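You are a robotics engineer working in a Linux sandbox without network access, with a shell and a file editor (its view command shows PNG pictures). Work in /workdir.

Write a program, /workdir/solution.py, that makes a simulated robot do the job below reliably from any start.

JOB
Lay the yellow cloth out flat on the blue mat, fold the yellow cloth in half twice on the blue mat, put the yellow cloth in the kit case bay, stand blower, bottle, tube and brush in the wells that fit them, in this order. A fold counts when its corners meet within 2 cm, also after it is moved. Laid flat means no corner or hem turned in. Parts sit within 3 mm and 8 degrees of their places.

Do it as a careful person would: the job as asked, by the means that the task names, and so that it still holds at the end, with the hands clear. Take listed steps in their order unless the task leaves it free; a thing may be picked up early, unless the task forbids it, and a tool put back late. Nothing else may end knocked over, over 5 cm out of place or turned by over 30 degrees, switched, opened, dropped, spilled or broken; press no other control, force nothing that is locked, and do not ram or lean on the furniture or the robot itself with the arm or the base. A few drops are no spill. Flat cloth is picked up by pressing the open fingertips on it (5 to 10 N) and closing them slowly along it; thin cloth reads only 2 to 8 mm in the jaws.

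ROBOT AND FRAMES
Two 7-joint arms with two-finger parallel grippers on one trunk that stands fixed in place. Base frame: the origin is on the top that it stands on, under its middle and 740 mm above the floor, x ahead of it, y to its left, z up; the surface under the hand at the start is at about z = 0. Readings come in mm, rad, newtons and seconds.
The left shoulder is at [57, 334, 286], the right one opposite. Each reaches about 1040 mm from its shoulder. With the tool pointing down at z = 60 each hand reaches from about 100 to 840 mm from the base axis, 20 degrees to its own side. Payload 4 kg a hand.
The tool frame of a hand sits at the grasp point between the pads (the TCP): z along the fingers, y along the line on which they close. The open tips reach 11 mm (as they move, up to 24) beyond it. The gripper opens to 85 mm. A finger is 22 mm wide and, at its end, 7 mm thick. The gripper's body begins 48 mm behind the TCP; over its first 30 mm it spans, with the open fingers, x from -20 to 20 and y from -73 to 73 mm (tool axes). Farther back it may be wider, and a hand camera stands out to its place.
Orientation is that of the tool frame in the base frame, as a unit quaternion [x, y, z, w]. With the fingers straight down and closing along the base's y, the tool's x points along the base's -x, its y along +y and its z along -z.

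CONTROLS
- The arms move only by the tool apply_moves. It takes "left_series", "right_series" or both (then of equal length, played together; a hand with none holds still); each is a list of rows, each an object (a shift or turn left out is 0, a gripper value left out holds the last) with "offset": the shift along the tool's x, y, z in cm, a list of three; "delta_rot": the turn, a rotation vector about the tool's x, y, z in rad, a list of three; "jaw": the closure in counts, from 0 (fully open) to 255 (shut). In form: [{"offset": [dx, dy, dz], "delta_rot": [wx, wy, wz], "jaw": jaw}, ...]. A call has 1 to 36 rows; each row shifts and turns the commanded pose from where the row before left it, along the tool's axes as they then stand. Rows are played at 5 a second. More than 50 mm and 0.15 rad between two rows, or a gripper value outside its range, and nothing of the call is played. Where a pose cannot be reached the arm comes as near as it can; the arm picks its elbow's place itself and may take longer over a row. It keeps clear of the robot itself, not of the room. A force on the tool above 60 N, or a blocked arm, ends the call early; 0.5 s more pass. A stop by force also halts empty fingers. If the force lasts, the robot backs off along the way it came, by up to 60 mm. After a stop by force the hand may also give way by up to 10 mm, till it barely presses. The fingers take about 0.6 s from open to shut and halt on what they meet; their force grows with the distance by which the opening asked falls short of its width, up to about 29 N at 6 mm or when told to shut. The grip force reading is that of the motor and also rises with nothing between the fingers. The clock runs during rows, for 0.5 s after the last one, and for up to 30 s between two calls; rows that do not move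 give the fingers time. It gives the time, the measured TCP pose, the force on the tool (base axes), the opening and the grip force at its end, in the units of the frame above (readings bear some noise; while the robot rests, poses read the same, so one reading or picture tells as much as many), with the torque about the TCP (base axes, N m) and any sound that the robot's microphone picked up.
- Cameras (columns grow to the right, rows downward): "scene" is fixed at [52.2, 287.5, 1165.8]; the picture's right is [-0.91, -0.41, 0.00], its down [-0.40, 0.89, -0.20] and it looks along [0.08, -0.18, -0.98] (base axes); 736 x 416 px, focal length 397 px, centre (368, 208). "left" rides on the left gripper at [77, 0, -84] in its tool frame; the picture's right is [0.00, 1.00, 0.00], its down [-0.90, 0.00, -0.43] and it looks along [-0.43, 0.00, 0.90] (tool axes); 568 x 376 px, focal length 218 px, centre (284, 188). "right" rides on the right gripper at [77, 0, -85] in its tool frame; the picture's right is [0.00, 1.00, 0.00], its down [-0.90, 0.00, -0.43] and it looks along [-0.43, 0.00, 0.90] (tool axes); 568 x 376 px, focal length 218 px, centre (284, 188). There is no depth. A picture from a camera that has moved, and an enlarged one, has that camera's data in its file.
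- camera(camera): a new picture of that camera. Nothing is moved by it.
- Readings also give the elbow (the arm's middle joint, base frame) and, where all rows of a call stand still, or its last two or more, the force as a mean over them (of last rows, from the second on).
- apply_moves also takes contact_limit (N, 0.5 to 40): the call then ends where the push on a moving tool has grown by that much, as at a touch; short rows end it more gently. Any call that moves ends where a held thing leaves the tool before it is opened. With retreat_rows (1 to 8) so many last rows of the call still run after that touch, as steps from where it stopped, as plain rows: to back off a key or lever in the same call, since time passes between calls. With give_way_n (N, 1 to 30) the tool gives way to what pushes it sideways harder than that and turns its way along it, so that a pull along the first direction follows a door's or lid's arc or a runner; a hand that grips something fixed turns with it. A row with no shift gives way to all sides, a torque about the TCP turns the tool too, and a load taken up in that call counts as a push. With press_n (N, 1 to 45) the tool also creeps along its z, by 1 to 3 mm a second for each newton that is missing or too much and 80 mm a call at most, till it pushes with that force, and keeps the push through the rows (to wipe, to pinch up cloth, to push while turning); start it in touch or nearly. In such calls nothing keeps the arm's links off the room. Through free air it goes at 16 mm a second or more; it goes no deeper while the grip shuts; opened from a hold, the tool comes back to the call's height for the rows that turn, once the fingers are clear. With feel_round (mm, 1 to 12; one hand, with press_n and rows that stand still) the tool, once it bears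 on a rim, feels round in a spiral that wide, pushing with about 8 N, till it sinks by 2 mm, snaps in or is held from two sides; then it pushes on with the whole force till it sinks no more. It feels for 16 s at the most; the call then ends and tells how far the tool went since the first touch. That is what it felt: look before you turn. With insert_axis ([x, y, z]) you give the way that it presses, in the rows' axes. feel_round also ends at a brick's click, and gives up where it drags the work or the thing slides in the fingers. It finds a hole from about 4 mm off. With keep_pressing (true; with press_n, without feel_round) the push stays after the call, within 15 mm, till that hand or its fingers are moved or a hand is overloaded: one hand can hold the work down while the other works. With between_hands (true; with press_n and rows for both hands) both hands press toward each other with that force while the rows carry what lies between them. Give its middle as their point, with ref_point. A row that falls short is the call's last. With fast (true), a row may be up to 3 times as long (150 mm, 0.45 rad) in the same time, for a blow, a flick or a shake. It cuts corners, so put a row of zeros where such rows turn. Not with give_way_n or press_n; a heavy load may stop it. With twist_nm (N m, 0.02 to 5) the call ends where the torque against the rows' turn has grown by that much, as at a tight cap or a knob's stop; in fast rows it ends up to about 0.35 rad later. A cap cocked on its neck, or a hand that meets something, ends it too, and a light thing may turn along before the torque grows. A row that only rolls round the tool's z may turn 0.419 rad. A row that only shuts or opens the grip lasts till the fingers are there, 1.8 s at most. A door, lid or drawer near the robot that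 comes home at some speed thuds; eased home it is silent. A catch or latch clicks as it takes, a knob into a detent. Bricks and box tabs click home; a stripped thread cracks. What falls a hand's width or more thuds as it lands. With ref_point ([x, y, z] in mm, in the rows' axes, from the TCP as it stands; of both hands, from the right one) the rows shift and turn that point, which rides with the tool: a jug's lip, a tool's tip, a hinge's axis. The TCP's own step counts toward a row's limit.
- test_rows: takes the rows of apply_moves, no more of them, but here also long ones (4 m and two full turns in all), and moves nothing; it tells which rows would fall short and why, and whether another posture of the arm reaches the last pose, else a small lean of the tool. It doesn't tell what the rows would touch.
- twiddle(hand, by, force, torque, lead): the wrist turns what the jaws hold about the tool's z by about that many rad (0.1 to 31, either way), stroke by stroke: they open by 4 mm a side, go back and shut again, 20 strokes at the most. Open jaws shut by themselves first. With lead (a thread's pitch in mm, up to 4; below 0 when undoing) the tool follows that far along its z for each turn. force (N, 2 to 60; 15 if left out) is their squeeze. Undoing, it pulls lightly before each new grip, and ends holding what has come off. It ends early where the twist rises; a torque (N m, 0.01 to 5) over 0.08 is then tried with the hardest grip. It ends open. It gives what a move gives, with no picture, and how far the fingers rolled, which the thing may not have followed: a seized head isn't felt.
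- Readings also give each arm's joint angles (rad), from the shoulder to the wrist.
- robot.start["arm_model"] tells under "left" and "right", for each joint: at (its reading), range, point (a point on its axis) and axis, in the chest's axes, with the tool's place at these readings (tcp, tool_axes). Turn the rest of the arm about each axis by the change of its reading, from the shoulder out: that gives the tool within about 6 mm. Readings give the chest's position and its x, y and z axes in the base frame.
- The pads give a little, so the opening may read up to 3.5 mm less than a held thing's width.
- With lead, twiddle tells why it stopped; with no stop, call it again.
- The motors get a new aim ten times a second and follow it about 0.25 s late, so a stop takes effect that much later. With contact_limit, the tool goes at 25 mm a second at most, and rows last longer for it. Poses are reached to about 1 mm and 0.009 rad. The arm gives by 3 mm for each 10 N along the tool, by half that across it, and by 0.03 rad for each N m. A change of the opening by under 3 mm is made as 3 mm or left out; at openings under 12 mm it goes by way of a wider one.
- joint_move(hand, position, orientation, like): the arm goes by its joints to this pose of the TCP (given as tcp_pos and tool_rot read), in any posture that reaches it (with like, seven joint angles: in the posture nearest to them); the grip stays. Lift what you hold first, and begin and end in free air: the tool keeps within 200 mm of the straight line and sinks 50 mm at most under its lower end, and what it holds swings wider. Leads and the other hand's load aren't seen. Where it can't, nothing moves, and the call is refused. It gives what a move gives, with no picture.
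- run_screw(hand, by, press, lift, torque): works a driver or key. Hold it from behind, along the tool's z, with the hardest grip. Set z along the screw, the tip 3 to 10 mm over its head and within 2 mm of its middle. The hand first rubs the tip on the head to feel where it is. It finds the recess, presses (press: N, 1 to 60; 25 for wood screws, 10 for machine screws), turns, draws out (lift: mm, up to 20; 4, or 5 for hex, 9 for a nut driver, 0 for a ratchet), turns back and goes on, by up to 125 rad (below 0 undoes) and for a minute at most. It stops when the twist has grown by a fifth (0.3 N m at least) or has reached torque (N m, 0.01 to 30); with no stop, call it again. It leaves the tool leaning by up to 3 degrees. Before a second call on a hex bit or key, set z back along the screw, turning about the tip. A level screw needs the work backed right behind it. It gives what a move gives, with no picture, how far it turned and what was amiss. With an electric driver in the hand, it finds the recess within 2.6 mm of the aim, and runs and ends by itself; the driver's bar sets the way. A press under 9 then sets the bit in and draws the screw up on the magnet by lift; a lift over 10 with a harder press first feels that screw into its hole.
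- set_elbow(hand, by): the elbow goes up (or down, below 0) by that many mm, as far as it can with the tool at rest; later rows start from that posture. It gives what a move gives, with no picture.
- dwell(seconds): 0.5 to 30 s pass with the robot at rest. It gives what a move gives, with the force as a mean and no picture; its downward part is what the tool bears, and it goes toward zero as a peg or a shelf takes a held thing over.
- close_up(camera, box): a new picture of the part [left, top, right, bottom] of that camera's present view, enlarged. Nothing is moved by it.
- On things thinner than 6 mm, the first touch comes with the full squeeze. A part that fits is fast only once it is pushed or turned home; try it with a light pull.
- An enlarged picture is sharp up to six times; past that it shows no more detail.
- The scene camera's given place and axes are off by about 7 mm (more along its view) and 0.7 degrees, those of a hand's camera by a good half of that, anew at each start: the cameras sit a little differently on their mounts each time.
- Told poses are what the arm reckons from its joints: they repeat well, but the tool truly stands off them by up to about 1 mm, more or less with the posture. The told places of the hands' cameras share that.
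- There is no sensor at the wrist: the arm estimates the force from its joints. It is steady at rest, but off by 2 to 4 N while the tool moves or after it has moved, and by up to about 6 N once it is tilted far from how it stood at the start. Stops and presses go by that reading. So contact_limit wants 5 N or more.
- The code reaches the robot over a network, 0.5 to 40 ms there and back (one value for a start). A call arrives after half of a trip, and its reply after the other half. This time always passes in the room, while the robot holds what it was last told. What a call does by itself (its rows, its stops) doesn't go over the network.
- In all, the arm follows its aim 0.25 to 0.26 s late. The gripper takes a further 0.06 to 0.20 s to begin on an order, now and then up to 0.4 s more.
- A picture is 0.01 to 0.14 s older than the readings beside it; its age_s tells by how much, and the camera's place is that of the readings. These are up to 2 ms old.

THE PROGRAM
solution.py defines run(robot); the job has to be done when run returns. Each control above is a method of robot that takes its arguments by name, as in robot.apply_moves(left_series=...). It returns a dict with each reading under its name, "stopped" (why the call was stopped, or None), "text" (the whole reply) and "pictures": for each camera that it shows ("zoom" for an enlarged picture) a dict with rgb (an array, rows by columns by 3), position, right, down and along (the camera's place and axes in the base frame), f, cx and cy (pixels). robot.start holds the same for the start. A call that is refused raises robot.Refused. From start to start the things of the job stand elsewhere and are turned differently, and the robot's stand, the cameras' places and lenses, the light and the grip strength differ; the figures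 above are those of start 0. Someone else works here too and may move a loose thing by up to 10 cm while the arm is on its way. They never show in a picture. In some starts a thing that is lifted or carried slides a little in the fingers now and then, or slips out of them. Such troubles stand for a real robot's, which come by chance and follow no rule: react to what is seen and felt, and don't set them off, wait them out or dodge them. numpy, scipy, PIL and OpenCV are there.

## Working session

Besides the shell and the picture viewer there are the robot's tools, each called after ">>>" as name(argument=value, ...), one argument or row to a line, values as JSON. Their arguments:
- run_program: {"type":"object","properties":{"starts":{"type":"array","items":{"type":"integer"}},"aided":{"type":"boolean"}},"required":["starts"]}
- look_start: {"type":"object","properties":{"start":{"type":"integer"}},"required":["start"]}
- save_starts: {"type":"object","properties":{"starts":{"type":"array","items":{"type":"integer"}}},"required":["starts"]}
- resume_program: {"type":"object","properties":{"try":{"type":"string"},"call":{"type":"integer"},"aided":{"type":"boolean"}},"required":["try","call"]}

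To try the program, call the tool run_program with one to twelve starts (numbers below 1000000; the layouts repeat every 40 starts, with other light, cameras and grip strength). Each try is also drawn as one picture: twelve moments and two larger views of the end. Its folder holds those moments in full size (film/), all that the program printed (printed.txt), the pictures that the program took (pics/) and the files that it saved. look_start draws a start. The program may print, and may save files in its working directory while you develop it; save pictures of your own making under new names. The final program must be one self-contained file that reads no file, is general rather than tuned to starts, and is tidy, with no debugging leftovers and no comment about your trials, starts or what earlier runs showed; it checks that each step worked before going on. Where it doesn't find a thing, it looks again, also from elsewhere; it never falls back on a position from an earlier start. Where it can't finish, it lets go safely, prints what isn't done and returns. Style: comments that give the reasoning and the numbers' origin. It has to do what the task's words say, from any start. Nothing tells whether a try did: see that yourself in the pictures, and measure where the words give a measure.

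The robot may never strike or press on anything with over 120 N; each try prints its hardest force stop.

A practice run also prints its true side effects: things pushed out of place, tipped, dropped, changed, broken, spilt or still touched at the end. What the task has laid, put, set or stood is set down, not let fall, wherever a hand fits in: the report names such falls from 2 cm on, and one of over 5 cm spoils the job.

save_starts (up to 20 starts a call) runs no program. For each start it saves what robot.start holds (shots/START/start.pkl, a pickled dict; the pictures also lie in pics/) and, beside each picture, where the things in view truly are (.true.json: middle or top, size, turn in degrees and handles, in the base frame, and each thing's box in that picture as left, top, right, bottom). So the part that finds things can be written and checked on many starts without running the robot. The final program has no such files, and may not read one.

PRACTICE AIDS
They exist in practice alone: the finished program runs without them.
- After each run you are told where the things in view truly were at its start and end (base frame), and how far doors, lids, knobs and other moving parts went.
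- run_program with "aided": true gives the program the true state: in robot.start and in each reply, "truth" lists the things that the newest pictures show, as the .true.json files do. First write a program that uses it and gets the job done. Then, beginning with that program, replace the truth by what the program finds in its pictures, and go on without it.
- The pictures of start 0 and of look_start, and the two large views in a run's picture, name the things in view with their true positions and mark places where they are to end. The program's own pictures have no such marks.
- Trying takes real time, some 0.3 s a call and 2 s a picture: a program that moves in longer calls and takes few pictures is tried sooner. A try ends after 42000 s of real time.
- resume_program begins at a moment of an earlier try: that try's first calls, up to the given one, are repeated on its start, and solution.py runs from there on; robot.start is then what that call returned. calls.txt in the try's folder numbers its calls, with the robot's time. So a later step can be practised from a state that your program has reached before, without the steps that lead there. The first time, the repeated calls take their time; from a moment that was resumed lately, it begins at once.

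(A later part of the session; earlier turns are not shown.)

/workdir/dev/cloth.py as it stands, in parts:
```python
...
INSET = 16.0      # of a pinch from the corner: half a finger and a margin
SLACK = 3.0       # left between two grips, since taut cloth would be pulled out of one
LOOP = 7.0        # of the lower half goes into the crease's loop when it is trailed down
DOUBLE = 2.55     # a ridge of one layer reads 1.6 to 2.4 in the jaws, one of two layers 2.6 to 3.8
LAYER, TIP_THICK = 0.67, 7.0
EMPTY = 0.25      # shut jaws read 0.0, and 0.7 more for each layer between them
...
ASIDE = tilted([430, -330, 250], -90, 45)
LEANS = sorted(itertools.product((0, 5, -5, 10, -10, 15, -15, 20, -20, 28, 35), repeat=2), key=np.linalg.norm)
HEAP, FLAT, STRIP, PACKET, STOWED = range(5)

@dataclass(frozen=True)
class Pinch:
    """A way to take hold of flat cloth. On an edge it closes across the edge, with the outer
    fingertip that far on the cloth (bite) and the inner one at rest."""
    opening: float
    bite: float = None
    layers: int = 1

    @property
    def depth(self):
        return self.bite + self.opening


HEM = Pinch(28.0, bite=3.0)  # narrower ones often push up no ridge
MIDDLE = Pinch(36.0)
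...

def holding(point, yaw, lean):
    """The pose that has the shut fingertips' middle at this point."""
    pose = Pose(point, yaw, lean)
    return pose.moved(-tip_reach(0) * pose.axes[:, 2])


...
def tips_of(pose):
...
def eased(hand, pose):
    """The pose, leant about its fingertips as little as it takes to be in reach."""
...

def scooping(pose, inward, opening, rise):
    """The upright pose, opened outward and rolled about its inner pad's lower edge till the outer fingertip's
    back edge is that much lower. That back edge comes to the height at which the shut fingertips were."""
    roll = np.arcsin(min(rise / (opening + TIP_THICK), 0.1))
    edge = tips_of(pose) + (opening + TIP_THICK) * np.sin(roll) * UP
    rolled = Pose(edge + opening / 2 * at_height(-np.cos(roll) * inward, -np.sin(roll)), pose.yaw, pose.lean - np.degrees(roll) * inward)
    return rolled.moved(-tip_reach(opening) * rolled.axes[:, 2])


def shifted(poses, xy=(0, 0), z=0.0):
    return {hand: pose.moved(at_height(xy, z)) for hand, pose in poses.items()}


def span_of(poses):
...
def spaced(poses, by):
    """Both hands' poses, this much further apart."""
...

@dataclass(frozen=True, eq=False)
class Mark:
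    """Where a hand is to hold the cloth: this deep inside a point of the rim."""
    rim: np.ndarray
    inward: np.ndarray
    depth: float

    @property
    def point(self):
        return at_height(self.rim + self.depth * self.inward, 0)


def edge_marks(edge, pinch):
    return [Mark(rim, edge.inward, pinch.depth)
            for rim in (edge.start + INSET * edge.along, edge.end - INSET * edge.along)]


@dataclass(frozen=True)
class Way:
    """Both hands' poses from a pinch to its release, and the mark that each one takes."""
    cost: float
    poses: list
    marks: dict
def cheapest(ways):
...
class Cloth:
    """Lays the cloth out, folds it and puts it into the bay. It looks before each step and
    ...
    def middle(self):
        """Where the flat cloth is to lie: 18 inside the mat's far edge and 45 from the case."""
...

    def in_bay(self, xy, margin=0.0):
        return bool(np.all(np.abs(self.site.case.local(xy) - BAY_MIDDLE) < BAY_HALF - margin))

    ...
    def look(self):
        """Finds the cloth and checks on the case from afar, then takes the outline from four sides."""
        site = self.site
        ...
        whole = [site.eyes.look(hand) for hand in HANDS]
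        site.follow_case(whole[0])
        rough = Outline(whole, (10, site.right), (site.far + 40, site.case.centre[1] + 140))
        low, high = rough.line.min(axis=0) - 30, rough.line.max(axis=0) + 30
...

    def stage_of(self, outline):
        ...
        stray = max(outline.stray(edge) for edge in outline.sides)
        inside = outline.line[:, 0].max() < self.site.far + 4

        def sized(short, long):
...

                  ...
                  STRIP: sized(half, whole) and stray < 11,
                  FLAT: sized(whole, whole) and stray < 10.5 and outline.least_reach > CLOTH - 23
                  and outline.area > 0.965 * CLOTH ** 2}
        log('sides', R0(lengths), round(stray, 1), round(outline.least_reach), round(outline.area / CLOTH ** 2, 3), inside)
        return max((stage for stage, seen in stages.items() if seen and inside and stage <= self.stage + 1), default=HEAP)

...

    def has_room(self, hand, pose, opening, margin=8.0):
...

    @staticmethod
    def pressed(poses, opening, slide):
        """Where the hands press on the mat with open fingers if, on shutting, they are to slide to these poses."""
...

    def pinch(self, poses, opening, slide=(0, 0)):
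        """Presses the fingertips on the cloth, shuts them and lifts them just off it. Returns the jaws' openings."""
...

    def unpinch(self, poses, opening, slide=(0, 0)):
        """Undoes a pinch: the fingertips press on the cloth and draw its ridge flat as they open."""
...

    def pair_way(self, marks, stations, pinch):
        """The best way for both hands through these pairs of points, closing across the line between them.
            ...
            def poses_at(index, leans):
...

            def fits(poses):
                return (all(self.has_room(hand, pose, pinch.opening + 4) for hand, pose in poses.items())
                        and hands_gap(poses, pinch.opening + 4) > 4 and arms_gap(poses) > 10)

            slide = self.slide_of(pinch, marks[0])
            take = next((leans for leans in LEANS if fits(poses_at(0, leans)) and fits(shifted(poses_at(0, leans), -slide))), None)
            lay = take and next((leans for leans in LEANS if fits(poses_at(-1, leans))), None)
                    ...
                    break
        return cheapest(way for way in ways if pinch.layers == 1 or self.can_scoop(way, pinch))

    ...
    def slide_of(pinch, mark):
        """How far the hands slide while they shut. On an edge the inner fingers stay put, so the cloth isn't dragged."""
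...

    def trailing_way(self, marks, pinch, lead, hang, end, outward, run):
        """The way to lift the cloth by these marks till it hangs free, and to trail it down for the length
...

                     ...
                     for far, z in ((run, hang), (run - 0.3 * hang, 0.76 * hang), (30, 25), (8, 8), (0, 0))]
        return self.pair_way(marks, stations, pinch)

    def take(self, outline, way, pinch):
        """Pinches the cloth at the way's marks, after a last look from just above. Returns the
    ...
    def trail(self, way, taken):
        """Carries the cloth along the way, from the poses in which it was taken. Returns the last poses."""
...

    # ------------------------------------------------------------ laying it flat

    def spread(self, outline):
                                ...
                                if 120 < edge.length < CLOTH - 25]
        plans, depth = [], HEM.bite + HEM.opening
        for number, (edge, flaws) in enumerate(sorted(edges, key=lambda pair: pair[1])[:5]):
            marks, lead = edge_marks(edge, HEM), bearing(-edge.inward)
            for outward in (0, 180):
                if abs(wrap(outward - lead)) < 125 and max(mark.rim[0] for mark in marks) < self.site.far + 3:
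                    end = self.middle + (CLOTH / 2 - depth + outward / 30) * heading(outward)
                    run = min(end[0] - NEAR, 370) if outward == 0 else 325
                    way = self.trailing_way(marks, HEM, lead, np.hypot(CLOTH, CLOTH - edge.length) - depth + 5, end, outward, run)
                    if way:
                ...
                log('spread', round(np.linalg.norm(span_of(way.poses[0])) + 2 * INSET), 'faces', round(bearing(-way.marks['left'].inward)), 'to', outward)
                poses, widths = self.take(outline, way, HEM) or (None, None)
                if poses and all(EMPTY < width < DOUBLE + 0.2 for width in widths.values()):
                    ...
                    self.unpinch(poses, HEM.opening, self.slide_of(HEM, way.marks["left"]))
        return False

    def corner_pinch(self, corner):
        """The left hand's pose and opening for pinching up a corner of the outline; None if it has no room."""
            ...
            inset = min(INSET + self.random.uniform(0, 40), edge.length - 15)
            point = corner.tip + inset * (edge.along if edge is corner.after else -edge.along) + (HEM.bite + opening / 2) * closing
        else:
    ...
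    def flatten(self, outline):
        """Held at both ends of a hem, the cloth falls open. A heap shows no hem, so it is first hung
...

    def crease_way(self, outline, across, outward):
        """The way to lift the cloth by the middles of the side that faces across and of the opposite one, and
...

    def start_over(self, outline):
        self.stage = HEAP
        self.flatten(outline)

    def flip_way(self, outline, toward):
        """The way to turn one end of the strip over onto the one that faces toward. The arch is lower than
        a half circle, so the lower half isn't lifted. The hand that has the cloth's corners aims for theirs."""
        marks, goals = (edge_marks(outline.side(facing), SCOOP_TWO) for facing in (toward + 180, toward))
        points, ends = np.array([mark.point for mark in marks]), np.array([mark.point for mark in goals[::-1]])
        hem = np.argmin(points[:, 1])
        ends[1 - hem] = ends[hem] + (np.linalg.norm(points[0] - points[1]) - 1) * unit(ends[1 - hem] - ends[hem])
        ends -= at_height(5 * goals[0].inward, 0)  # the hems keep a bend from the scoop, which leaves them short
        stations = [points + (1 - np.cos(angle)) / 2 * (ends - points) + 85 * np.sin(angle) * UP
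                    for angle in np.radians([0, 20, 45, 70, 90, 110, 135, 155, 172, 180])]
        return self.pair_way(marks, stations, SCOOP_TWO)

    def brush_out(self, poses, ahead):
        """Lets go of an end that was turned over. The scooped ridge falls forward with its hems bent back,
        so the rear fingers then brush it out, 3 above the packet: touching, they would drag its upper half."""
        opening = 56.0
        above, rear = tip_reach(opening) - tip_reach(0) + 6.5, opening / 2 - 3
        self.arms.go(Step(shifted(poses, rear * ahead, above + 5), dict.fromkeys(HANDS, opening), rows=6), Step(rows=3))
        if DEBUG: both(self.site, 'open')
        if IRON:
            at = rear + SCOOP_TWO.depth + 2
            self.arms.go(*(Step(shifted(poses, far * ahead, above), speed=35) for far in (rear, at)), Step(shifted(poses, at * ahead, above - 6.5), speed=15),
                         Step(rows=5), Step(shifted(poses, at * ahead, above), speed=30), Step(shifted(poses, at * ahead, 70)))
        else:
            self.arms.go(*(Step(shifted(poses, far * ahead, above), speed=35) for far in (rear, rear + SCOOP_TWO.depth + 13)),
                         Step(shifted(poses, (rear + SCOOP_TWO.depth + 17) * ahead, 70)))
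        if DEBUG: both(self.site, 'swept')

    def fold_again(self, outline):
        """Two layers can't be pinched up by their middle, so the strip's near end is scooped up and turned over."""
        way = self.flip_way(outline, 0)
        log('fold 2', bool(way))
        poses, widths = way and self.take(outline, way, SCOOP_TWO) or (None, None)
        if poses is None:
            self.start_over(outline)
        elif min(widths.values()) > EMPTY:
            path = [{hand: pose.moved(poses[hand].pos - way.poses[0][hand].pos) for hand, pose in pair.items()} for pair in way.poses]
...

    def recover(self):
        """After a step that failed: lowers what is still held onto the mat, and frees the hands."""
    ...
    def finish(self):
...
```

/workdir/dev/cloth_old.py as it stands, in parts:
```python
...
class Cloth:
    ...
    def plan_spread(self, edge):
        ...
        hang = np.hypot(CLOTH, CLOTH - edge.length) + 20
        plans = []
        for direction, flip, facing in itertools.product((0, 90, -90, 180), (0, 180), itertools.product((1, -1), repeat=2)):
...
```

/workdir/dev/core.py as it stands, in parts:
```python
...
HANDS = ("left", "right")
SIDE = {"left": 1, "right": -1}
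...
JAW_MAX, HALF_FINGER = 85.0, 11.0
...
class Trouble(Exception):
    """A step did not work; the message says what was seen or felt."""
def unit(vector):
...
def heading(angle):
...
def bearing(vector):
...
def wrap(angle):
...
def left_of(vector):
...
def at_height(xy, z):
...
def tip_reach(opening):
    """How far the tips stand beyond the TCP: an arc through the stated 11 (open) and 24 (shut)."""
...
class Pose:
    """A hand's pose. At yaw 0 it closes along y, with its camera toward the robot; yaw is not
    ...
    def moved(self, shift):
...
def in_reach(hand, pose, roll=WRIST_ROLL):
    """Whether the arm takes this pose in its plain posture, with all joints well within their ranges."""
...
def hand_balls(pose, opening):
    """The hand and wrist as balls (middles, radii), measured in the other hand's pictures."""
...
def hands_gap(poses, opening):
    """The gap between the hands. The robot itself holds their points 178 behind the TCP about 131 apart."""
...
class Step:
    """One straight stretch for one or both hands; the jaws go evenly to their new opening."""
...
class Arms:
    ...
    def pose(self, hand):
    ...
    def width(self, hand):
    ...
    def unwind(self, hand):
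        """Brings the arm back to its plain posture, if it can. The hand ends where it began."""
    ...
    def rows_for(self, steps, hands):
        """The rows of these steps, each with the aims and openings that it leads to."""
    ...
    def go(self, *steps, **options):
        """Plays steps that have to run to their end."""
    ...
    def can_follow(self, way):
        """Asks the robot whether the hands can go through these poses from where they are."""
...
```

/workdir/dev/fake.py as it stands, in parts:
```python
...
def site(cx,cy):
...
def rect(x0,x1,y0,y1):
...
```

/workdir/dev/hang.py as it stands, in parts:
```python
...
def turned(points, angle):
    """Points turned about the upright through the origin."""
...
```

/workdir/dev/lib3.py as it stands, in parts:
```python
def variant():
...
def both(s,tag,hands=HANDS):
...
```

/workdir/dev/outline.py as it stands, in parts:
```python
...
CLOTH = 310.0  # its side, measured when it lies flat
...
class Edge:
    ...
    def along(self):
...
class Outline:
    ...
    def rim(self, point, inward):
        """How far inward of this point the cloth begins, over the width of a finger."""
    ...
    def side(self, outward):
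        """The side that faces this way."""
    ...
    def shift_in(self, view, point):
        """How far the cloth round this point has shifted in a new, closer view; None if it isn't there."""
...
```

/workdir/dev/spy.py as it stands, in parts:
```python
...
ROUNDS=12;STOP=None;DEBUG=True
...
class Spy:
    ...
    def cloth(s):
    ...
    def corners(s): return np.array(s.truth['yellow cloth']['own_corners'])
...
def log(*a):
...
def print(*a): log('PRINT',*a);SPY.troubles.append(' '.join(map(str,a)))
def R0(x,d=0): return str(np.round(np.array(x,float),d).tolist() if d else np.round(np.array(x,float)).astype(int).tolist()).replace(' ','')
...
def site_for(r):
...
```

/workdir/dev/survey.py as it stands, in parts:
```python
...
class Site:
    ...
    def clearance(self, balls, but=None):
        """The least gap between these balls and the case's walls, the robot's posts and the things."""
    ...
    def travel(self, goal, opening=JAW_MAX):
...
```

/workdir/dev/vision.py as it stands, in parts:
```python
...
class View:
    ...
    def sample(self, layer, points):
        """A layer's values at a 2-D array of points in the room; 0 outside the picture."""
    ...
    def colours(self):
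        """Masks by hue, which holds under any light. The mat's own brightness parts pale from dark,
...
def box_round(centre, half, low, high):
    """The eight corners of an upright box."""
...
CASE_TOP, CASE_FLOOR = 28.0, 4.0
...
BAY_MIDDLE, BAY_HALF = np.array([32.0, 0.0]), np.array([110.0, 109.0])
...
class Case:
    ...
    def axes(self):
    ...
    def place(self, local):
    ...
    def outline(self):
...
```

View /workdir/pics/a.png

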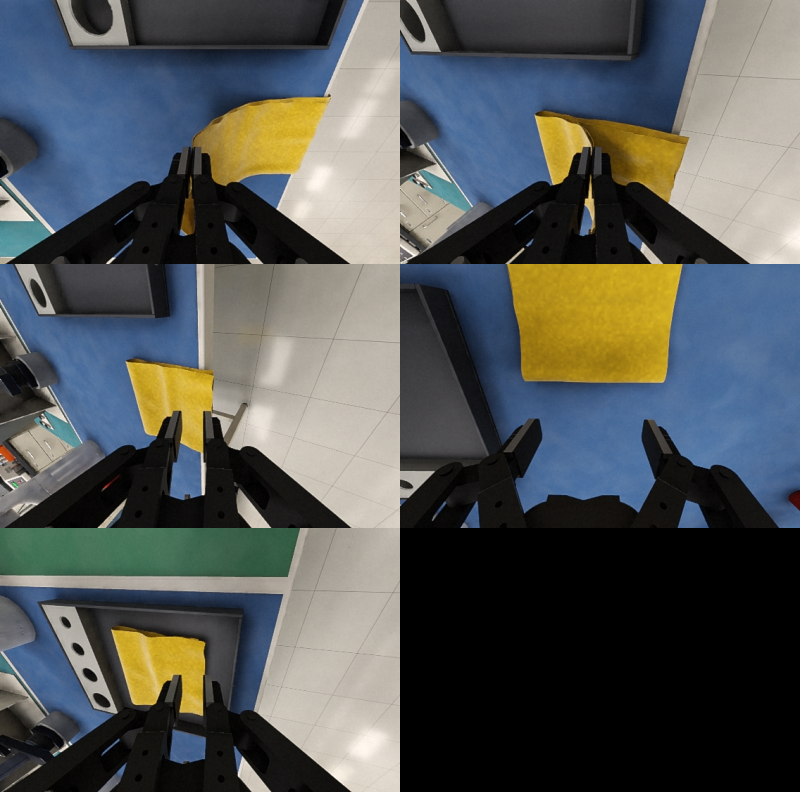

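```bash
cd /workdir; cp dev/cloth.py dev/cloth_v047.py; python3 - <<'E'
import re
s=open('dev/cloth.py').read()
def cut(a,b,new=''):
    global s
    i=s.index(a);j=s.index(b,i);s=s[:i]+new+s[j:]
def rep(a,b):
    global s
    assert s.count(a)==1,(a,s.count(a));s=s.replace(a,b)
cut('LOOP = 7.0','DOUBLE =')
cut('LAYER, TIP_THICK','EMPTY =')
rep('LEANS = sorted','''RIM = 7.0         # of the table's white edge shows beyond the mat
OVERHANG = 19.0   # a finger can lift 10 to 25 mm of overhanging cloth from below
# The held end's way onto the lower one: how far short of it, how high, and the lean of a hand that has it
# by its faces. The arch is 30 mm lower than the upper half is long, so it doesn't lift the lower half.
ARCH = ((115, 108, 8), (75, 80, 16), (42, 48, 22), (14, 20, 28))
LEANS = sorted''')
cut('@dataclass(frozen=True)\nclass Pinch','def holding','''# A hem is pinched across, with the outer fingertip 3 on the cloth and the inner one at rest.
# Narrower pinches often push up no ridge.
PINCH, PINCH_DEPTH = 28.0, 31.0


''')
cut('def scooping','def shifted','''def abreast(middle, span, z, lean, turn=0.0):
    """Both hands side by side, closing along the bearing turn and leaning that way by lean. Their cameras
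    are on the outer sides, and their wrists lean apart by 5 degrees to clear each other."""
    ahead, aside = heading(turn), heading(turn + 90)
    return {hand: eased(hand, holding(at_height(middle + SIDE[hand] * span / 2 * aside, z), turn + 270 * SIDE[hand],
                                      lean * ahead + 5 * SIDE[hand] * aside)) for hand in HANDS}


def opened_back(poses, opening):
    """The same hands opened toward the robot: their far fingertips stay where they are."""
    return {hand: pose.moved((tip_reach(0) - tip_reach(opening)) * pose.axes[:, 2]
                             - opening / 2 * np.sign(pose.axes[0, 1]) * pose.axes[:, 1]) for hand, pose in poses.items()}


''')
cut('@dataclass(frozen=True, eq=False)\nclass Mark','@dataclass(frozen=True)\nclass Way','''@dataclass(frozen=True, eq=False)
class Mark:
    """A point of a hem at which a hand is to pinch it."""
    rim: np.ndarray
    inward: np.ndarray

    @property
    def point(self):
        """Where the fingertips meet."""
        return at_height(self.rim + PINCH_DEPTH * self.inward, 0)

    @property
    def slide(self):
        """How far the hand slides while it shuts: the inner finger stays put, so the cloth isn't dragged."""
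        return PINCH / 2 * self.inward


def edge_marks(edge):
    return [Mark(rim, edge.inward) for rim in (edge.start + INSET * edge.along, edge.end - INSET * edge.along)]


''')
rep('(site.far + 40, site.case','(site.far + 50, site.case')
rep('''        inside = outline.line[:, 0].max() < self.site.far + 4
''','''        beyond = outline.line[:, 0].max() - self.site.far
''')
rep('''stray < 10.5 and outline.least_reach > CLOTH - 23''','''stray < 10.5 and beyond < 4 and outline.least_reach > CLOTH - 23''')
rep("round(outline.area / CLOTH ** 2, 3), inside)","round(outline.area / CLOTH ** 2, 3), round(beyond))")
rep("if seen and inside and stage <= self.stage + 1), default=HEAP)","if seen and beyond < RIM + 32 and stage <= self.stage + 1), default=HEAP)")
rep('''    def in_bay(self''','''    @property
    def brink(self):
        """The x of the table's far edge."""
        return self.site.far + RIM

    def in_bay(self''')
cut('    @staticmethod\n    def scoop_steps','    def unpinch')
rep('def pair_way(self, marks, stations, pinch):','def pair_way(self, marks, stations):')
rep('self.has_room(hand, pose, pinch.opening + 4) for hand','self.has_room(hand, pose, PINCH + 4) for hand')
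rep('hands_gap(poses, pinch.opening + 4)','hands_gap(poses, PINCH + 4)')
rep('''            slide = self.slide_of(pinch, marks[0])
''','')
rep('fits(shifted(poses_at(0, leans), -slide))','fits(shifted(poses_at(0, leans), -marks[0].slide))')
cut('        return cheapest(way for way in ways if pinch.layers','    def trailing_way','        return cheapest(ways)\n\n')
rep('def trailing_way(self, marks, pinch, lead,','def trailing_way(self, marks, lead,')
rep('return self.pair_way(marks, stations, pinch)\n\n    def take','return self.pair_way(marks, stations)\n\n    def take')
cut('    def take(self, outline, way, pinch)','    # ------------------------------------------------------------ laying it flat','''    def get_ready(self, ready, opening, onward):
        """Brings the open hands to these poses. Returns whether they can go on from there through the further ones."""
        for limit in (30, 10):
            self.site.unwind(limit)
            self.site.travel(ready, opening)
            if self.arms.can_follow(onward):
                return True
        return False

    def take(self, outline, way):
        """Pinches one layer of the cloth at the way's marks, after a last look from just above. Returns
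        the way's further poses, spaced to suit the grips; None if the hands can't go there or took hold badly."""
        slide, poses = way.marks["left"].slide, {}
        if not self.get_ready(shifted(way.poses[0], -slide, 70), PINCH, way.poses):
            return None
        log('way', round(way.cost), [(round(p.yaw), round(p.lean @ heading(p.yaw))) for q in (way.poses[0], way.poses[-1]) for p in q.values()])
        for hand, mark in way.marks.items():
            shift = outline.shift_in(self.site.eyes.look(hand, box_round(mark.rim, 55, 0, 5)), mark.rim + 8 * mark.inward)
            if shift is None:
                raise Trouble("the cloth is no longer where it was")
            poses[hand] = way.poses[0][hand].moved(at_height(shift + outline.rim(mark.rim, mark.inward) * mark.inward, 0))
            if not self.has_room(hand, poses[hand].moved(at_height(-slide, 0)), PINCH + 4, 5):
                return None
        if not all(EMPTY < width < DOUBLE for width in self.pinch(poses, PINCH, slide).values()):
            self.unpinch(poses, PINCH, slide)
            return None
        more = np.linalg.norm(span_of(poses)) - np.linalg.norm(span_of(way.poses[0])) - SLACK
        return [spaced(pair, more) for pair in way.poses[1:]]

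    def release_hem(self, poses, outward):
        self.unpinch(poses, PINCH, -(PINCH / 2 + 1.5) * heading(outward))

''')
rep('DOUBLE = 2.55 ','DOUBLE = 2.75 ')
rep('plans, depth = [], HEM.bite + HEM.opening','plans = []')
rep('edge_marks(edge, HEM)','edge_marks(edge)')
rep('(CLOTH / 2 - depth + outward / 30)','(CLOTH / 2 - PINCH_DEPTH + outward / 30)')
rep('self.trailing_way(marks, HEM, lead, np.hypot(CLOTH, CLOTH - edge.length) - depth + 5,','self.trailing_way(marks, lead, np.hypot(CLOTH, CLOTH - edge.length) - PINCH_DEPTH + 5,')
cut('                poses, widths = self.take(outline, way, HEM)','        return False\n\n    def corner_pinch','''                path = self.take(outline, way)
                if path:
                    self.arms.go(*(Step(poses, speed=150) for poses in path[:-5]), Step(rows=4),
                                 *(Step(poses, speed=speed) for poses, speed in zip(path[-5:-1], (150, 110, 140, 70))))
                    self.release_hem(path[-1], outward)
                    return True
''')
rep('(HEM.bite + opening / 2) * closing','(3 + opening / 2) * closing')
cut('    def crease_way','    def recover','''    def start_over(self, outline):
        self.stage = HEAP
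        self.flatten(outline)

    def corner_seen(self, hand, guess, ahead, aside):
        """Where that hand's camera shows the corner near guess, whose edges face ahead and aside; None if it shows none."""
        view = self.site.eyes.look(hand, box_round(guess, 65, 0, 5))
        steps, lanes = np.arange(45, -45, -0.5), np.arange(-8, 9, 4)[:, None, None]

        def yellow(spots):
            return view.sample(view.colours["yellow"], at_height(spots, 2)) > 0.5

        def first_yellow(start, way):
            return np.median(steps[np.argmax(yellow(start + lanes * left_of(way) + steps[:, None] * way), axis=1)])

        out = first_yellow(guess - 40 * aside, ahead)
        over = first_yellow(guess + (out - 20) * ahead, aside)
        out = first_yellow(guess + (over - 20) * aside, ahead)
        corner = guess + out * ahead + over * aside
        log('corner', hand, R0(corner))
        return corner if max(abs(out), abs(over)) < 44 and yellow(corner[None] - 10 * (ahead + aside)).all() else None

    def end_seen(self, guesses, outward):
        """Both corners of the end that faces outward, each from its hand's camera; None unless that end lies straight."""
        ahead, across = heading(outward), guesses["left"] - guesses["right"]
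        aside = left_of(ahead) * np.sign(across @ left_of(ahead))
        seen = {hand: self.corner_seen(hand, guesses[hand], ahead, SIDE[hand] * aside) for hand in HANDS}
        if any(corner is None for corner in seen.values()):
            return None
        line = seen["left"] - seen["right"]
        return seen if abs(np.linalg.norm(line) - np.linalg.norm(across)) < 18 and abs(unit(line) @ ahead) < 0.2 else None

    def close_fold(self, arch, planned, seen, outward):
        """Brings the held end down on the lower one, along an arch that was planned for other corners than the
        ones seen. Near its end the hands look again, from where a curled hem deceives less. Returns the last poses."""
        ahead, aside = heading(outward), heading(outward + 90)

        def follow(part, corners, speed):
            off = {hand: corners[hand] - planned[hand] for hand in HANDS}
            common = (off["left"] + off["right"]) @ aside / 2 * aside
            path = [{hand: pose.moved(at_height(off[hand] @ ahead * ahead + common, 0)) for hand, pose in poses.items()} for poses in part]
            self.arms.go(*(Step(poses, speed=speed) for poses in path), Step(rows=2))
            return path[-1]

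        follow(arch[:3], seen, 80)
        if DEBUG: both(self.site, 'close')
        return follow(arch[3:], self.end_seen(seen, outward) or seen, 50)

    def doubling_way(self, outline, outward):
        """The way for the first fold, by the hem that faces outward, with the planned corners of the lower hem."""
        edge, ahead, hang = outline.side(outward), heading(outward), CLOTH - PINCH_DEPTH + 5
        marks, end = edge_marks(edge), self.middle + CLOTH / 4 * ahead
        points = np.array([mark.point for mark in marks])
        pair = turned(points - points.mean(axis=0), wrap(outward - bearing(-edge.inward)))
        # The lower hem touches down 70 ahead of its place, and is straightened by being dragged there.
        way = [(-70, hang + 25), (-70, hang), (15, 0.76 * hang), (225, 115)]
        way += [(PINCH_DEPTH + short, z) for short, z, _ in ARCH] + [(PINCH_DEPTH, 7)]
        stations = [points, points + at_height(45 * edge.inward, 100)] + [pair + at_height(end - back * ahead, z) for back, z in way]
        return self.pair_way(marks, stations)

    def fold_once(self, outline):
        """A hem that is turned over keeps a curl. So the cloth is hung from it, the other half is trailed
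        down face under, and the held hem comes back onto that. The crease then runs along x."""
        ways = [(self.doubling_way(outline, outward), outward) for outward in (90, -90)]
        for way, outward in sorted((pair for pair in ways if pair[0]), key=lambda pair: pair[0].cost):
            log('fold 1', outward)
            path = self.take(outline, way)
            if path is None:
                continue
            rise, top, *trail = path[:5]
            planned = {hand: tips_of(pose)[:2] + PINCH_DEPTH * heading(outward) for hand, pose in spaced(path[-1], 2 * INSET + SLACK).items()}
            for _ in range(3):
                self.arms.go(Step(rise, speed=130), Step(top, speed=130), Step(rows=5))
                if DEBUG: both(self.site, 'hanging', [])
                self.arms.go(*(Step(poses, speed=120) for poses in trail), Step(rows=3))
                if DEBUG: both(self.site, 'half')
                seen = self.end_seen(planned, outward)
                if seen:
                    self.release_hem(shifted(self.close_fold(path[5:], planned, seen, outward), z=-7), outward)
                    return
                rise = trail[1]
            raise Trouble("the lower half didn't come to lie straight")
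        self.start_over(outline)

    def faces_brink(self, end):
        """Whether this end of the folded cloth lies so that both hands can take it at the table's far edge."""
        return abs(wrap(bearing(-end.inward))) < 12 and abs(end.middle[1]) < 115 and end.length < CLOTH / 2 + 20

    def drag_to_brink(self, end):
        """A strip that is pushed buckles. So it is drawn by a ridge of its top layer, and the crease takes the other along."""
        by = self.brink + OVERHANG - end.middle[0]
        if by > 5:
            poses = abreast(end.middle + 80 * end.inward, end.length - 30, 0, 0)
            self.site.travel(shifted(poses, z=70), 34)
            held = min(self.pinch(poses, 34).values()) > EMPTY
            if held:
                poses = shifted(poses, (by, 0))
                self.arms.go(Step(shifted(poses, z=5), speed=40), Step(rows=1))
            self.unpinch(poses, 34)
            if DEBUG: both(self.site, 'dragged', [])
            if not held:
                raise Trouble("the strip wasn't pinched up")

    def push_to_brink(self, end, crease):
        """The packet is short and stiff enough to be pushed by its crease, with the sides of both fingers."""
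        by = self.brink + OVERHANG - end.middle[0]

        def behind(gap, z):
            return {"left": Pose(at_height(crease.middle - (gap + HALF_FINGER, 0), z + tip_reach(JAW_MAX)), 180)}

        if by > 5:
            self.site.travel({**behind(14, 70), "right": ASIDE})
            self.arms.go(Step(behind(14, 12), speed=100), Step(behind(14, 1.5), speed=30), Step(behind(-by, 1.5), speed=35),
                         Step(rows=1), Step(behind(8 - by, 1.5), speed=40), Step(behind(8 - by, 80)))
            if DEBUG: both(self.site, 'pushed', ['left'])

    def take_overhang(self, end, onward):
        """A pinch from above takes only the top layer. So the end that overhangs the table is taken by its
        faces: the far fingers lift it from below, and the near ones shut on it. onward gives the poses that
        are to follow, for the hands' span. Returns the y of their middle, that span and the grip's depth."""
        y, span = end.middle[1], end.length - 2 * HALF_FINGER

        def under(out, z, opening=JAW_MAX):
            return opened_back(abreast((self.brink + out, y), span, z, 25), opening)

        if not self.get_ready(under(32, 70), JAW_MAX, [under(32, -25), under(2, 5)] + onward(span)):
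            raise Trouble("the hands can't carry the cloth from the table's edge")
        seen = self.end_seen({hand: np.array([self.brink + OVERHANG, y + SIDE[hand] * end.length / 2]) for hand in HANDS}, 0)
        if DEBUG: both(self.site, 'ready')
        if seen is None or min(corner[0] for corner in seen.values()) < self.brink + 9:
            raise Trouble("the cloth's end doesn't overhang the table")
        (x, y), span = (seen["left"] + seen["right"]) / 2, seen["left"][1] - seen["right"][1] - 2 * HALF_FINGER
        self.arms.go(Step(under(32, -25), speed=90), Step(under(14, -25), speed=40), Step(under(4, -8), speed=30),
                     Step(under(2, 5), speed=30), Step(rows=1),
                     *(Step(under(2, 5, opening), dict.fromkeys(HANDS, opening)) for opening in (70, 55, 42, 30, 22, 15, 9, 4, 0)),
                     Step(rows=2))
        if DEBUG: both(self.site, 'shut', [])
        if min(self.arms.width(hand) for hand in HANDS) < EMPTY:
            self.arms.go(Step(under(2, 5, 30), dict.fromkeys(HANDS, 30), rows=3), Step(under(35, 5, 30), speed=40), Step(under(35, 70, 30)))
            raise Trouble("the cloth's end wasn't taken by its faces")
        return y, span - 2, x - self.brink + 2

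    def fold_again(self, outline):
        """The strip is hung from its far end, beyond the table, and drawn in over the edge like a tablecloth,
        which keeps the lower end's corners together. Then the held end comes back onto that one."""
        end, home = outline.side(0), np.array([self.site.far - 16, 0.0])
        if not self.faces_brink(end):
            return self.start_over(outline)

        def hauling(span):
            way = ((20, 305, 0), (55, 315, 0), (55, 170, 0), (-10, 140, 0), (home[0] - self.brink - 235, 120, 0))
            return [abreast((self.brink + out, 0), span, z, lean) for out, z, lean in way]

        self.drag_to_brink(end)
        y, span, depth = self.take_overhang(end, hauling)
        out, *haul = hauling(span)
        self.arms.go(Step(abreast((self.brink - 5, y), span, 60, 20), speed=80), Step(abreast((self.brink - 10, y / 2), span, 200, 5), speed=130),
                     *(Step(poses, speed=speed) for poses, speed in zip([out] + haul, (130, 130, 130, 110, 90))), Step(rows=3))
        planned = {hand: home + (0, SIDE[hand] * (span / 2 + HALF_FINGER + 1)) for hand in HANDS}
        for _ in range(3):
            if DEBUG: both(self.site, 'half')
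            seen = self.end_seen(planned, 0)
            more = seen and max(corner[0] for corner in seen.values()) - home[0]
            if seen and more < 5:
                break
            self.arms.go(Step(shifted(self.arms.aim, (-(more or 15), 0)), speed=60), Step(rows=2))
        else:
            raise Trouble("the strip's lower half didn't come to lie straight")
        arch = [abreast(home - (depth + short, 0), span, z, lean) for short, z, lean in ARCH + ((0, 9, 28),)]
        poses = opened_back(self.close_fold(arch, planned, seen, 0), 18)
        if DEBUG: both(self.site, 'landed', [])
        # The far fingers lie between the halves, so they are drawn out level.
        self.arms.go(Step(poses, dict.fromkeys(HANDS, 18), rows=3), Step(rows=1), Step(shifted(poses, (depth + 6, 0)), speed=35),
                     Step(shifted(poses, (depth + 26, 0), 30), speed=60), Step(shifted(poses, (depth + 26, 0), 70)))

    def stow(self, outline):
        """Carries the packet by its four free ends, which keeps its corners together, and trails it into the bay.
        Its crease comes 17 from the near wall, which leaves the fingers room at the far one."""
        end, case = outline.side(0), self.site.case
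        if not self.faces_brink(end):
            return self.start_over(outline)
        ahead = heading(case.turn)
        home = case.place(BAY_MIDDLE + (17 - BAY_HALF[0] + CLOTH / 2 - OVERHANG, 0))

        def laying(span):
            way = ((140, 195, 0), (140, 155, 0), (95, 115, 4), (30, 42, 12), (0, CASE_FLOOR + 9, 15))
            return [abreast(home - back * ahead, span, z, lean, case.turn) for back, z, lean in way]

        self.push_to_brink(end, outline.side(180))
        y, span, _ = self.take_overhang(end, laying)
        over, *way = laying(span)
        self.arms.go(*(Step(abreast((self.brink - back, y), span, z, lean), speed=speed)
                       for back, z, lean, speed in ((5, 50, 20, 70), (30, 130, 8, 100), (70, 195, 0, 100))),
                     Step(over, speed=130), Step(rows=4), *(Step(poses, speed=speed) for poses, speed in zip(way, (80, 90, 90, 50))), Step(rows=2))
        if DEBUG: both(self.site, 'laid', [])
        poses = shifted(way[-1], 9 * ahead, tip_reach(18) - tip_reach(0))
        self.arms.go(Step(poses, dict.fromkeys(HANDS, 18), rows=3), Step(rows=1), Step(shifted(poses, 12 * ahead, 6), speed=30),
                     Step(shifted(poses, 22 * ahead, 50), speed=50), Step(shifted(poses, 22 * ahead, 80)))

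''')
rep('''        """The way for the first fold, by the hem that faces outward, with the planned corners of the lower hem."""''','''        """The way for the first fold, by the hem that faces outward."""''')
open('dev/cloth.py','w').write(s)
E
grep -n "HEM\b\|Pinch\|MIDDLE\b\|slide_of\|\.trail(" dev/cloth.py dev/parts.py | head; cat dev/fake.py dev/t20.py; sed -n 1,60p dev/vision.py | cut -c1-170
```

```text
dev/cloth.py:129:        return bool(np.all(np.abs(self.site.case.local(xy) - BAY_MIDDLE) < BAY_HALF - margin))
dev/cloth.py:258:        """Pinches one layer of the cloth at the way's marks, after a last look from just above. Returns
dev/cloth.py:602:        home = case.place(BAY_MIDDLE + (17 - BAY_HALF[0] + CLOTH / 2 - OVERHANG, 0))
from off import *
G=code('core','vision','survey','outline','hang','cloth','parts');G['log']=lambda *a:None;G['DEBUG']=False;G['R0']=lambda *a:''
globals().update({k:v for k,v in G.items() if not k.startswith('__')})
import types,time
def site(cx,cy):
    s=Site.__new__(Site);s.case=Case(np.array([cx,cy],float),0);s.far=cx+186;s.right=cy-732;s.things={};s.stood=[]
    s.arms=types.SimpleNamespace(aim={h:Pose([400,200*SIDE[h],380],90*SIDE[h]) for h in HANDS});return s
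def show(w): return None if w is None else (round(w.cost),w.ends['left'],[(round(p.yaw),round(float(p.lean@heading(p.yaw)))) for q in(w.poses[0],w.poses[-1]) for p in q.values()])
def rect(x0,x1,y0,y1):
    P=np.array([[x1,y0],[x1,y1],[x0,y1],[x0,y0]],float)
    return {b:Edge(P[i],P[(i+1)%4]) for i,b in enumerate((0,90,180,270))}
if __name__=='__main__':
  for cx,cy in((345,360),(295,360),(345,260),(295,260)):
    c=Cloth(site(cx,cy));m=c.middle;print('==',cx,cy,m)
    R=rect(m[0]-155,m[0]+155,m[1]-155,m[1]+155)
    for b,out in((0,0),(180,180),(90,0),(90,180),(270,0),(270,180)):
        t=time.time();end=m+155*heading(out);run=min(end[0]-29-NEAR,370) if out==0 else 335
        print('spread',b,out,show(c.trailing_way(R[b],281,end,out,run)),round(time.time()-t,1))
    def fold(R,o,layers):
        start,end=pinch_points(R[o],29),pinch_points(R[(o+180)%360],29,4+3*layers)[::-1]
        t=time.time();print('fold',o,show(c.pair_way([start+s*(end-start)+90*np.sin(np.pi*s)*UP for s in np.linspace(0,1,11)])),round(time.time()-t,1))
    fold(R,180,1)
    R=rect(m[0],m[0]+155,m[1]-155,m[1]+155);fold(R,90,2);fold(R,270,2)
    for y in(m[1]-150,m[1]):
        R=rect(m[0],m[0]+150,y,y+155);print('stow',show(c.trailing_way(R[0],133,c.site.case.place(BAY_MIDDLE+[75,0]),0,135)))
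from fake import *
exec(open('t18.py').read().split('for cx,cy')[0].split('import sys')[1])
for cx,cy in((345,260),(345,360),(295,260),(295,360)):
    c=Cloth(site(cx,cy));m=c.middle;case=c.site.case;e=O(m[0],m[0]+155,-76,76).side(180);P=Pinch(38.0, bite=-6.0, layers=4)
    print(cx,cy,show(c.trailing_way(edge_marks(e,P),P,180,CLOTH/2-32+12,case.place(BAY_MIDDLE-[CLOTH/4-32,0]),180,135)))
# ---------------------------------------------------------------- cameras


class View:
    """A picture with its camera. mount corrects the told place (mm) and axes (rad), in the camera's axes."""

    def __init__(self, camera, picture, mount, mat_hue=None):
        self.camera, self.picture, self.mat_hue = camera, picture, mat_hue
        told = np.column_stack([picture["right"], picture["down"], picture["along"]])
        self.axes = told @ Rotation.from_rotvec(mount[3:]).as_matrix()
        self.position = picture["position"] + told @ mount[:3]
        self.f, self.centre = picture["f"], np.array([picture["cx"], picture["cy"]])
        self.size = np.array(picture["rgb"].shape[1::-1])

    def project(self, points):
        local = (np.asarray(points, float) - self.position) @ self.axes
        return self.centre + self.f * local[..., :2] / np.maximum(local[..., 2:], 1.0)

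    def on_plane(self, pixels, z):
        flat = (np.asarray(pixels, float) - self.centre) / self.f
        rays = at_height(flat, 1.0) @ self.axes.T
        return (self.position + rays * (z - self.position[2]) / rays[..., 2:])[..., :2]

    def shows(self, points):
        pixels = self.project(points)
        return np.all((pixels > 1) & (pixels < self.size - 1), axis=-1)

    def clear_of_hand(self, points, gap=0.28):
        """Whether the fingers leave these points in sight. As slopes off the camera's axis, their
        tips begin 0.11 to 0.16 below it, and fully open they stand 0.28 to either side."""
        slopes = (self.project(points) - self.centre) / self.f
        return (slopes[..., 1] < 0.09) | (np.abs(slopes[..., 0]) < gap) & (slopes[..., 1] < 0.65)

    def sample(self, layer, points):
        """A layer's values at a 2-D array of points in the room; 0 outside the picture."""
        pixels = (self.project(points) - 0.5).astype(np.float32)
        return cv2.remap(layer.astype(np.float32), pixels[..., 0], pixels[..., 1], cv2.INTER_LINEAR)

    @cached_property
    def rgb(self):
        return cv2.GaussianBlur(self.picture["rgb"].astype(np.float32), (0, 0), 0.6)

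    @cached_property
    def whiteness(self):
        """The weakest channel: high on white and pale grey alone, low on all colours and on black."""
        return self.rgb.min(axis=2)

    @cached_property
    def hsv(self):
        return cv2.split(cv2.cvtColor(self.rgb / 255, cv2.COLOR_RGB2HSV))

    @cached_property
    def blue(self):
        hue, saturation, value = self.hsv
        return (hue > 190) & (hue < 250) & (saturation > 0.27) & (value > 0.07)

    @cached_property
    def colours(self):
        """Masks by hue, which holds under any light. The mat's own brightness parts pale from dark,
        and the bottle's cap is 8 degrees of hue off the mat."""
```

```bash
cd /workdir/dev; cat > t23.py <<'E'
from fake import *
class O:
    def __init__(s,*a): s.R=rect(*a)
    def side(s,b): return s.R[int(b)%360]
def sh(w): return None if w is None else (round(w.cost),[(round(p.yaw),np.round(p.lean).astype(int).tolist(),round(tips_of(p)[0])) for q in(w.poses[0],w.poses[-1]) for p in q.values()])
for cx,cy in((345,260),(345,360),(295,260),(295,310),(295,360)):
    c=Cloth(site(cx,cy));m=c.middle;o=O(m[0]-155,m[0]+155,m[1]-155,m[1]+155);print(cx,cy)
    for out in(90,-90):
        t=time.time();print('  ',out,sh(c.doubling_way(o,out)),round(time.time()-t,1))
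    b=c.brink;case=c.site.case;home=case.place(BAY_MIDDLE+(44,0))
    P=[opened_back(abreast((b+32,m[1]),133,-25,25),85),abreast((b+55,0),131,315,0),abreast((b-258,0),131,120,0),shifted(abreast((b-40,0),131,9,28),(46,0),70)]+[abreast(home-(k,0),131,z,l) for k,z,l in((140,195,0),(95,115,4),(0,13,15))]
    print('  ',[''.join('+' if in_reach(h,p[h]) else '-' for h in HANDS) for p in P],np.round([P[-1]['right'].lean,P[-3]['right'].lean]).tolist(),round(min(hands_gap(p,18) for p in P)))
E
python3 t23.py; cd ..; python3 - <<'E'
import cv2,glob,numpy as np
ims=[]
for k in range(0,28):
    f=glob.glob(f'shots/{k}/pics/*scene.png')
    if f: ims.append(cv2.resize(cv2.imread(f[0]),(184,104),interpolation=cv2.INTER_AREA))
print(len(ims));ims+=[ims[0]*0]*(-len(ims)%5)
cv2.imwrite('pics/a.png',np.vstack([np.hstack(ims[i:i+5]) for i in range(0,len(ims),5)]))
E
```

```text
345 260
   90 (4, [(180, [0, 0], 219), (-180, [0, 0], 497), (180, [0, 0], 219), (-180, [0, 0], 497)]) 0.1
   -90 (24, [(0, [0, 0], 497), (-180, [10, 0], 219), (0, [0, 0], 497), (-180, [10, 0], 219)]) 0.1
   ['++', '++', '++', '++', '++', '++', '++'] [[15.0, -5.0], [-0.0, -5.0]] 30
345 360
   90 (24, [(180, [10, 0], 219), (-180, [0, 0], 497), (180, [10, 0], 219), (-180, [0, 0], 497)]) 0.1
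   -90 (4, [(0, [0, 0], 497), (0, [0, 0], 219), (0, [0, 0], 497), (0, [0, 0], 219)]) 0.1
   ['++', '++', '++', '++', '++', '++', '++'] [[10.0, -11.0], [-0.0, -5.0]] 30
295 260
   90 (4, [(180, [0, 0], 169), (-180, [0, 0], 447), (180, [0, 0], 169), (-180, [0, 0], 447)]) 0.1
   -90 (30, [(0, [5, 0], 447), (-180, [20, 0], 169), (0, [0, 0], 447), (-180, [0, 0], 169)]) 0.2
   ['++', '++', '++', '++', '++', '++', '++'] [[15.0, -5.0], [-0.0, -5.0]] 30
295 310
   90 (24, [(180, [10, 0], 169), (-180, [0, 0], 447), (180, [10, 0], 169), (-180, [0, 0], 447)]) 0.1
   -90 (20, [(0, [0, 0], 447), (-180, [15, 0], 169), (0, [0, 0], 447), (-180, [0, 0], 169)]) 0.2
   ['++', '++', '++', '++', '++', '++', '++'] [[15.0, -5.0], [-0.0, -5.0]] 30
295 360
   90 (30, [(180, [20, 0], 169), (-180, [5, 0], 447), (180, [0, 0], 169), (-180, [0, 0], 447)]) 0.1
   -90 (4, [(0, [0, 0], 447), (-180, [0, 0], 169), (0, [0, 0], 447), (-180, [0, 0], 169)]) 0.1
   ['++', '++', '++', '++', '++', '++', '++'] [[13.0, -8.0], [-0.0, -5.0]] 30
28
```

View /workdir/pics/a.png

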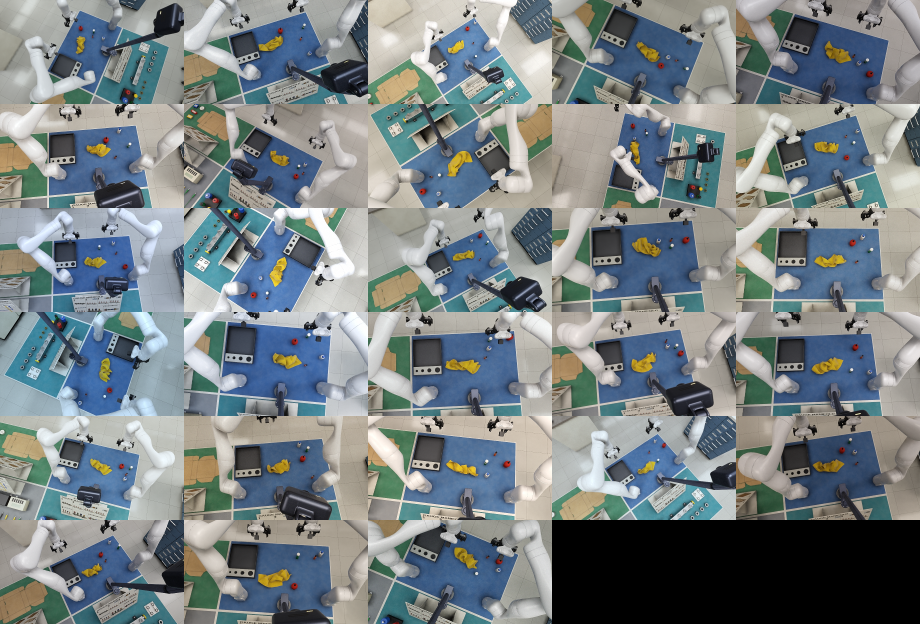

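```bash
cd /workdir/dev; cat > t24.py <<'E'
from fake import *
class O:
    def __init__(s,*a): s.R=rect(*a)
    def side(s,b): return s.R[int(b)%360]
    def shift_in(s,*a): return np.zeros(2)
    def rim(s,*a): return 0.
class A(Arms):
    def __init__(s): s.aim={h:Pose([400,200*SIDE[h],380],90*SIDE[h]) for h in HANDS};s.jaw=dict.fromkeys(HANDS,85.);s.t=0;s.bad=0;s.gap=99
    def move(s,*steps,**o):
        hands=[h for h in HANDS if any(h in {**(q.poses or {}),**(q.jaws or {})} for q in steps)];assert hands
        rows=s.rows_for(steps,hands);s.t+=.2*len(rows)+.5
        for r,aim,jaw in rows:
            s.bad+=sum(not in_reach(h,aim[h],178) for h in hands);s.gap=min(s.gap,hands_gap(aim,max(jaw.values())),*(SITE.clearance(hand_balls(aim[h],jaw[h])) for h in hands))
        _,s.aim,s.jaw=rows[-1]
    def pose(s,h): return s.aim[h]
    def width(s,h): return 2.
    def winding(s,h): return 0
    def can_follow(s,w): return True
for cx,cy in((345,260),(345,360),(295,260),(295,310),(295,360)):
    SITE=s=site(cx,cy);s.arms=A();s.eyes=types.SimpleNamespace(look=lambda *a:None);c=Cloth(s);m=c.middle
    c.corner_seen=lambda h,g,a,b:g+1.
    def rep(n): print(' ',n,round(s.arms.t),'bad',s.arms.bad,'gap',round(s.arms.gap),end='');s.arms.t=s.arms.bad=0;s.arms.gap=99;s.arms.aim={h:Pose([400,200*SIDE[h],380],70*SIDE[h]) for h in HANDS}
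    c.fold_once(O(m[0]-155,m[0]+155,m[1]-155,m[1]+155));rep('T1')
    c.fold_again(O(m[0]-155,m[0]+155,m[1]-77,m[1]+77));rep('T2')
    c.stow(O(s.far-171,s.far-16,-77,77));rep('stow');print()
E
python3 t24.py
cat > e31.py <<'E'
@guarded
def run(r):
    global STOP,ROUNDS
    V=variant();s=site_for(r);c=Cloth(s);c.stage=V.get('stage',0);ROUNDS=5
    STOP=lambda c:c.stage==0
    c.finish()
E
```

```text
  T1 26 bad 0 gap 20  T2 43 bad 0 gap 24  stow 35 bad 0 gap 13
  T1 26 bad 0 gap 51  T2 43 bad 0 gap 24  stow 36 bad 7 gap 13
  T1 26 bad 0 gap 20  T2 43 bad 0 gap 24  stow 35 bad 0 gap 13
  T1 26 bad 0 gap 10  T2 43 bad 0 gap 24  stow 35 bad 0 gap 13
  T1 26 bad 0 gap 23  T2 43 bad 0 gap 24  stow 36 bad 4 gap 13
```

```bash
cd /workdir; ./mk core vision survey outline hang cloth spy lib3 e31; echo "stage=0" > dev/state/queue
```

```text
(no output)
```

>>> resume_program(
  try="018_start11",
  call=256,
  aided=true,
)

```text
start 11: the program ran to its end; ended at 555 s after 161 calls; force stops 0; side effects: none; picture: runs/055_start11/film.png
truly, at the start (base frame, mm): yellow cloth middle [256.0, -31.0, 16.0], its own corners [[302.0, -169.0, 1.0], [236.0, -82.0, 2.0], [288.0, 77.0, 1.0], [283.0, -52.0, 34.0]], 25% lying open; blue mat top [235.0, -40.0, 0.0], turned 90.0 degrees; kit case bay top [377.0, 260.0, 4.0], turned 90.0 degrees; air blower middle [179.0, -324.0, 58.0], turned -146.0 degrees; lens fluid bottle middle [153.0, -167.0, 40.0], turned 176.0 degrees; swab tube middle [273.0, -245.0, 40.0], turned -76.0 degrees; lens brush middle [294.0, -288.0, 37.0], turned 58.0 degrees; kit case middle [345.0, 260.0, 14.0], turned 90.0 degrees
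truly, at the end (base frame, mm): yellow cloth middle [474.0, -3.0, 4.0], its own corners [[545.0, 83.0, 1.0], [544.0, 66.0, 0.0], [537.0, 75.0, 12.0], [538.0, 80.0, 10.0]], 26% lying open; blue mat top [235.0, -40.0, 0.0], turned 90.0 degrees; kit case bay top [377.0, 260.0, 4.0], turned 90.0 degrees; air blower middle [176.0, -381.0, 58.0], turned -146.0 degrees; lens fluid bottle middle [399.0, -365.0, 40.0], turned -93.0 degrees; swab tube middle [256.0, -364.0, 40.0], turned -46.0 degrees; lens brush middle [335.0, -378.0, 37.0], turned 58.0 degrees; kit case middle [345.0, 260.0, 14.0], turned 90.0 degrees
truly, parts that move: brown shipping box lid flap turns from 90 (shut) to 0 (open) degrees: 0 at the start, 0 to 0 on the way, 0 at the end; brown shipping box lid turns from 90 (shut) to 0 (open) degrees: 0 at the start, 0 to 0 on the way, 0 at the end; brown shipping box right lid wing turns from 90 (shut) to 0 (open) degrees: 0 at the start, 0 to 0 on the way, 0 at the end; brown shipping box left lid wing turns from 90 (shut) to 0 (open) degrees: 0 at the start, 0 to 0 on the way, 0 at the end
Trouble("the cloth didn't come to lie as it should") 555s stages 12233 troubles 3
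```

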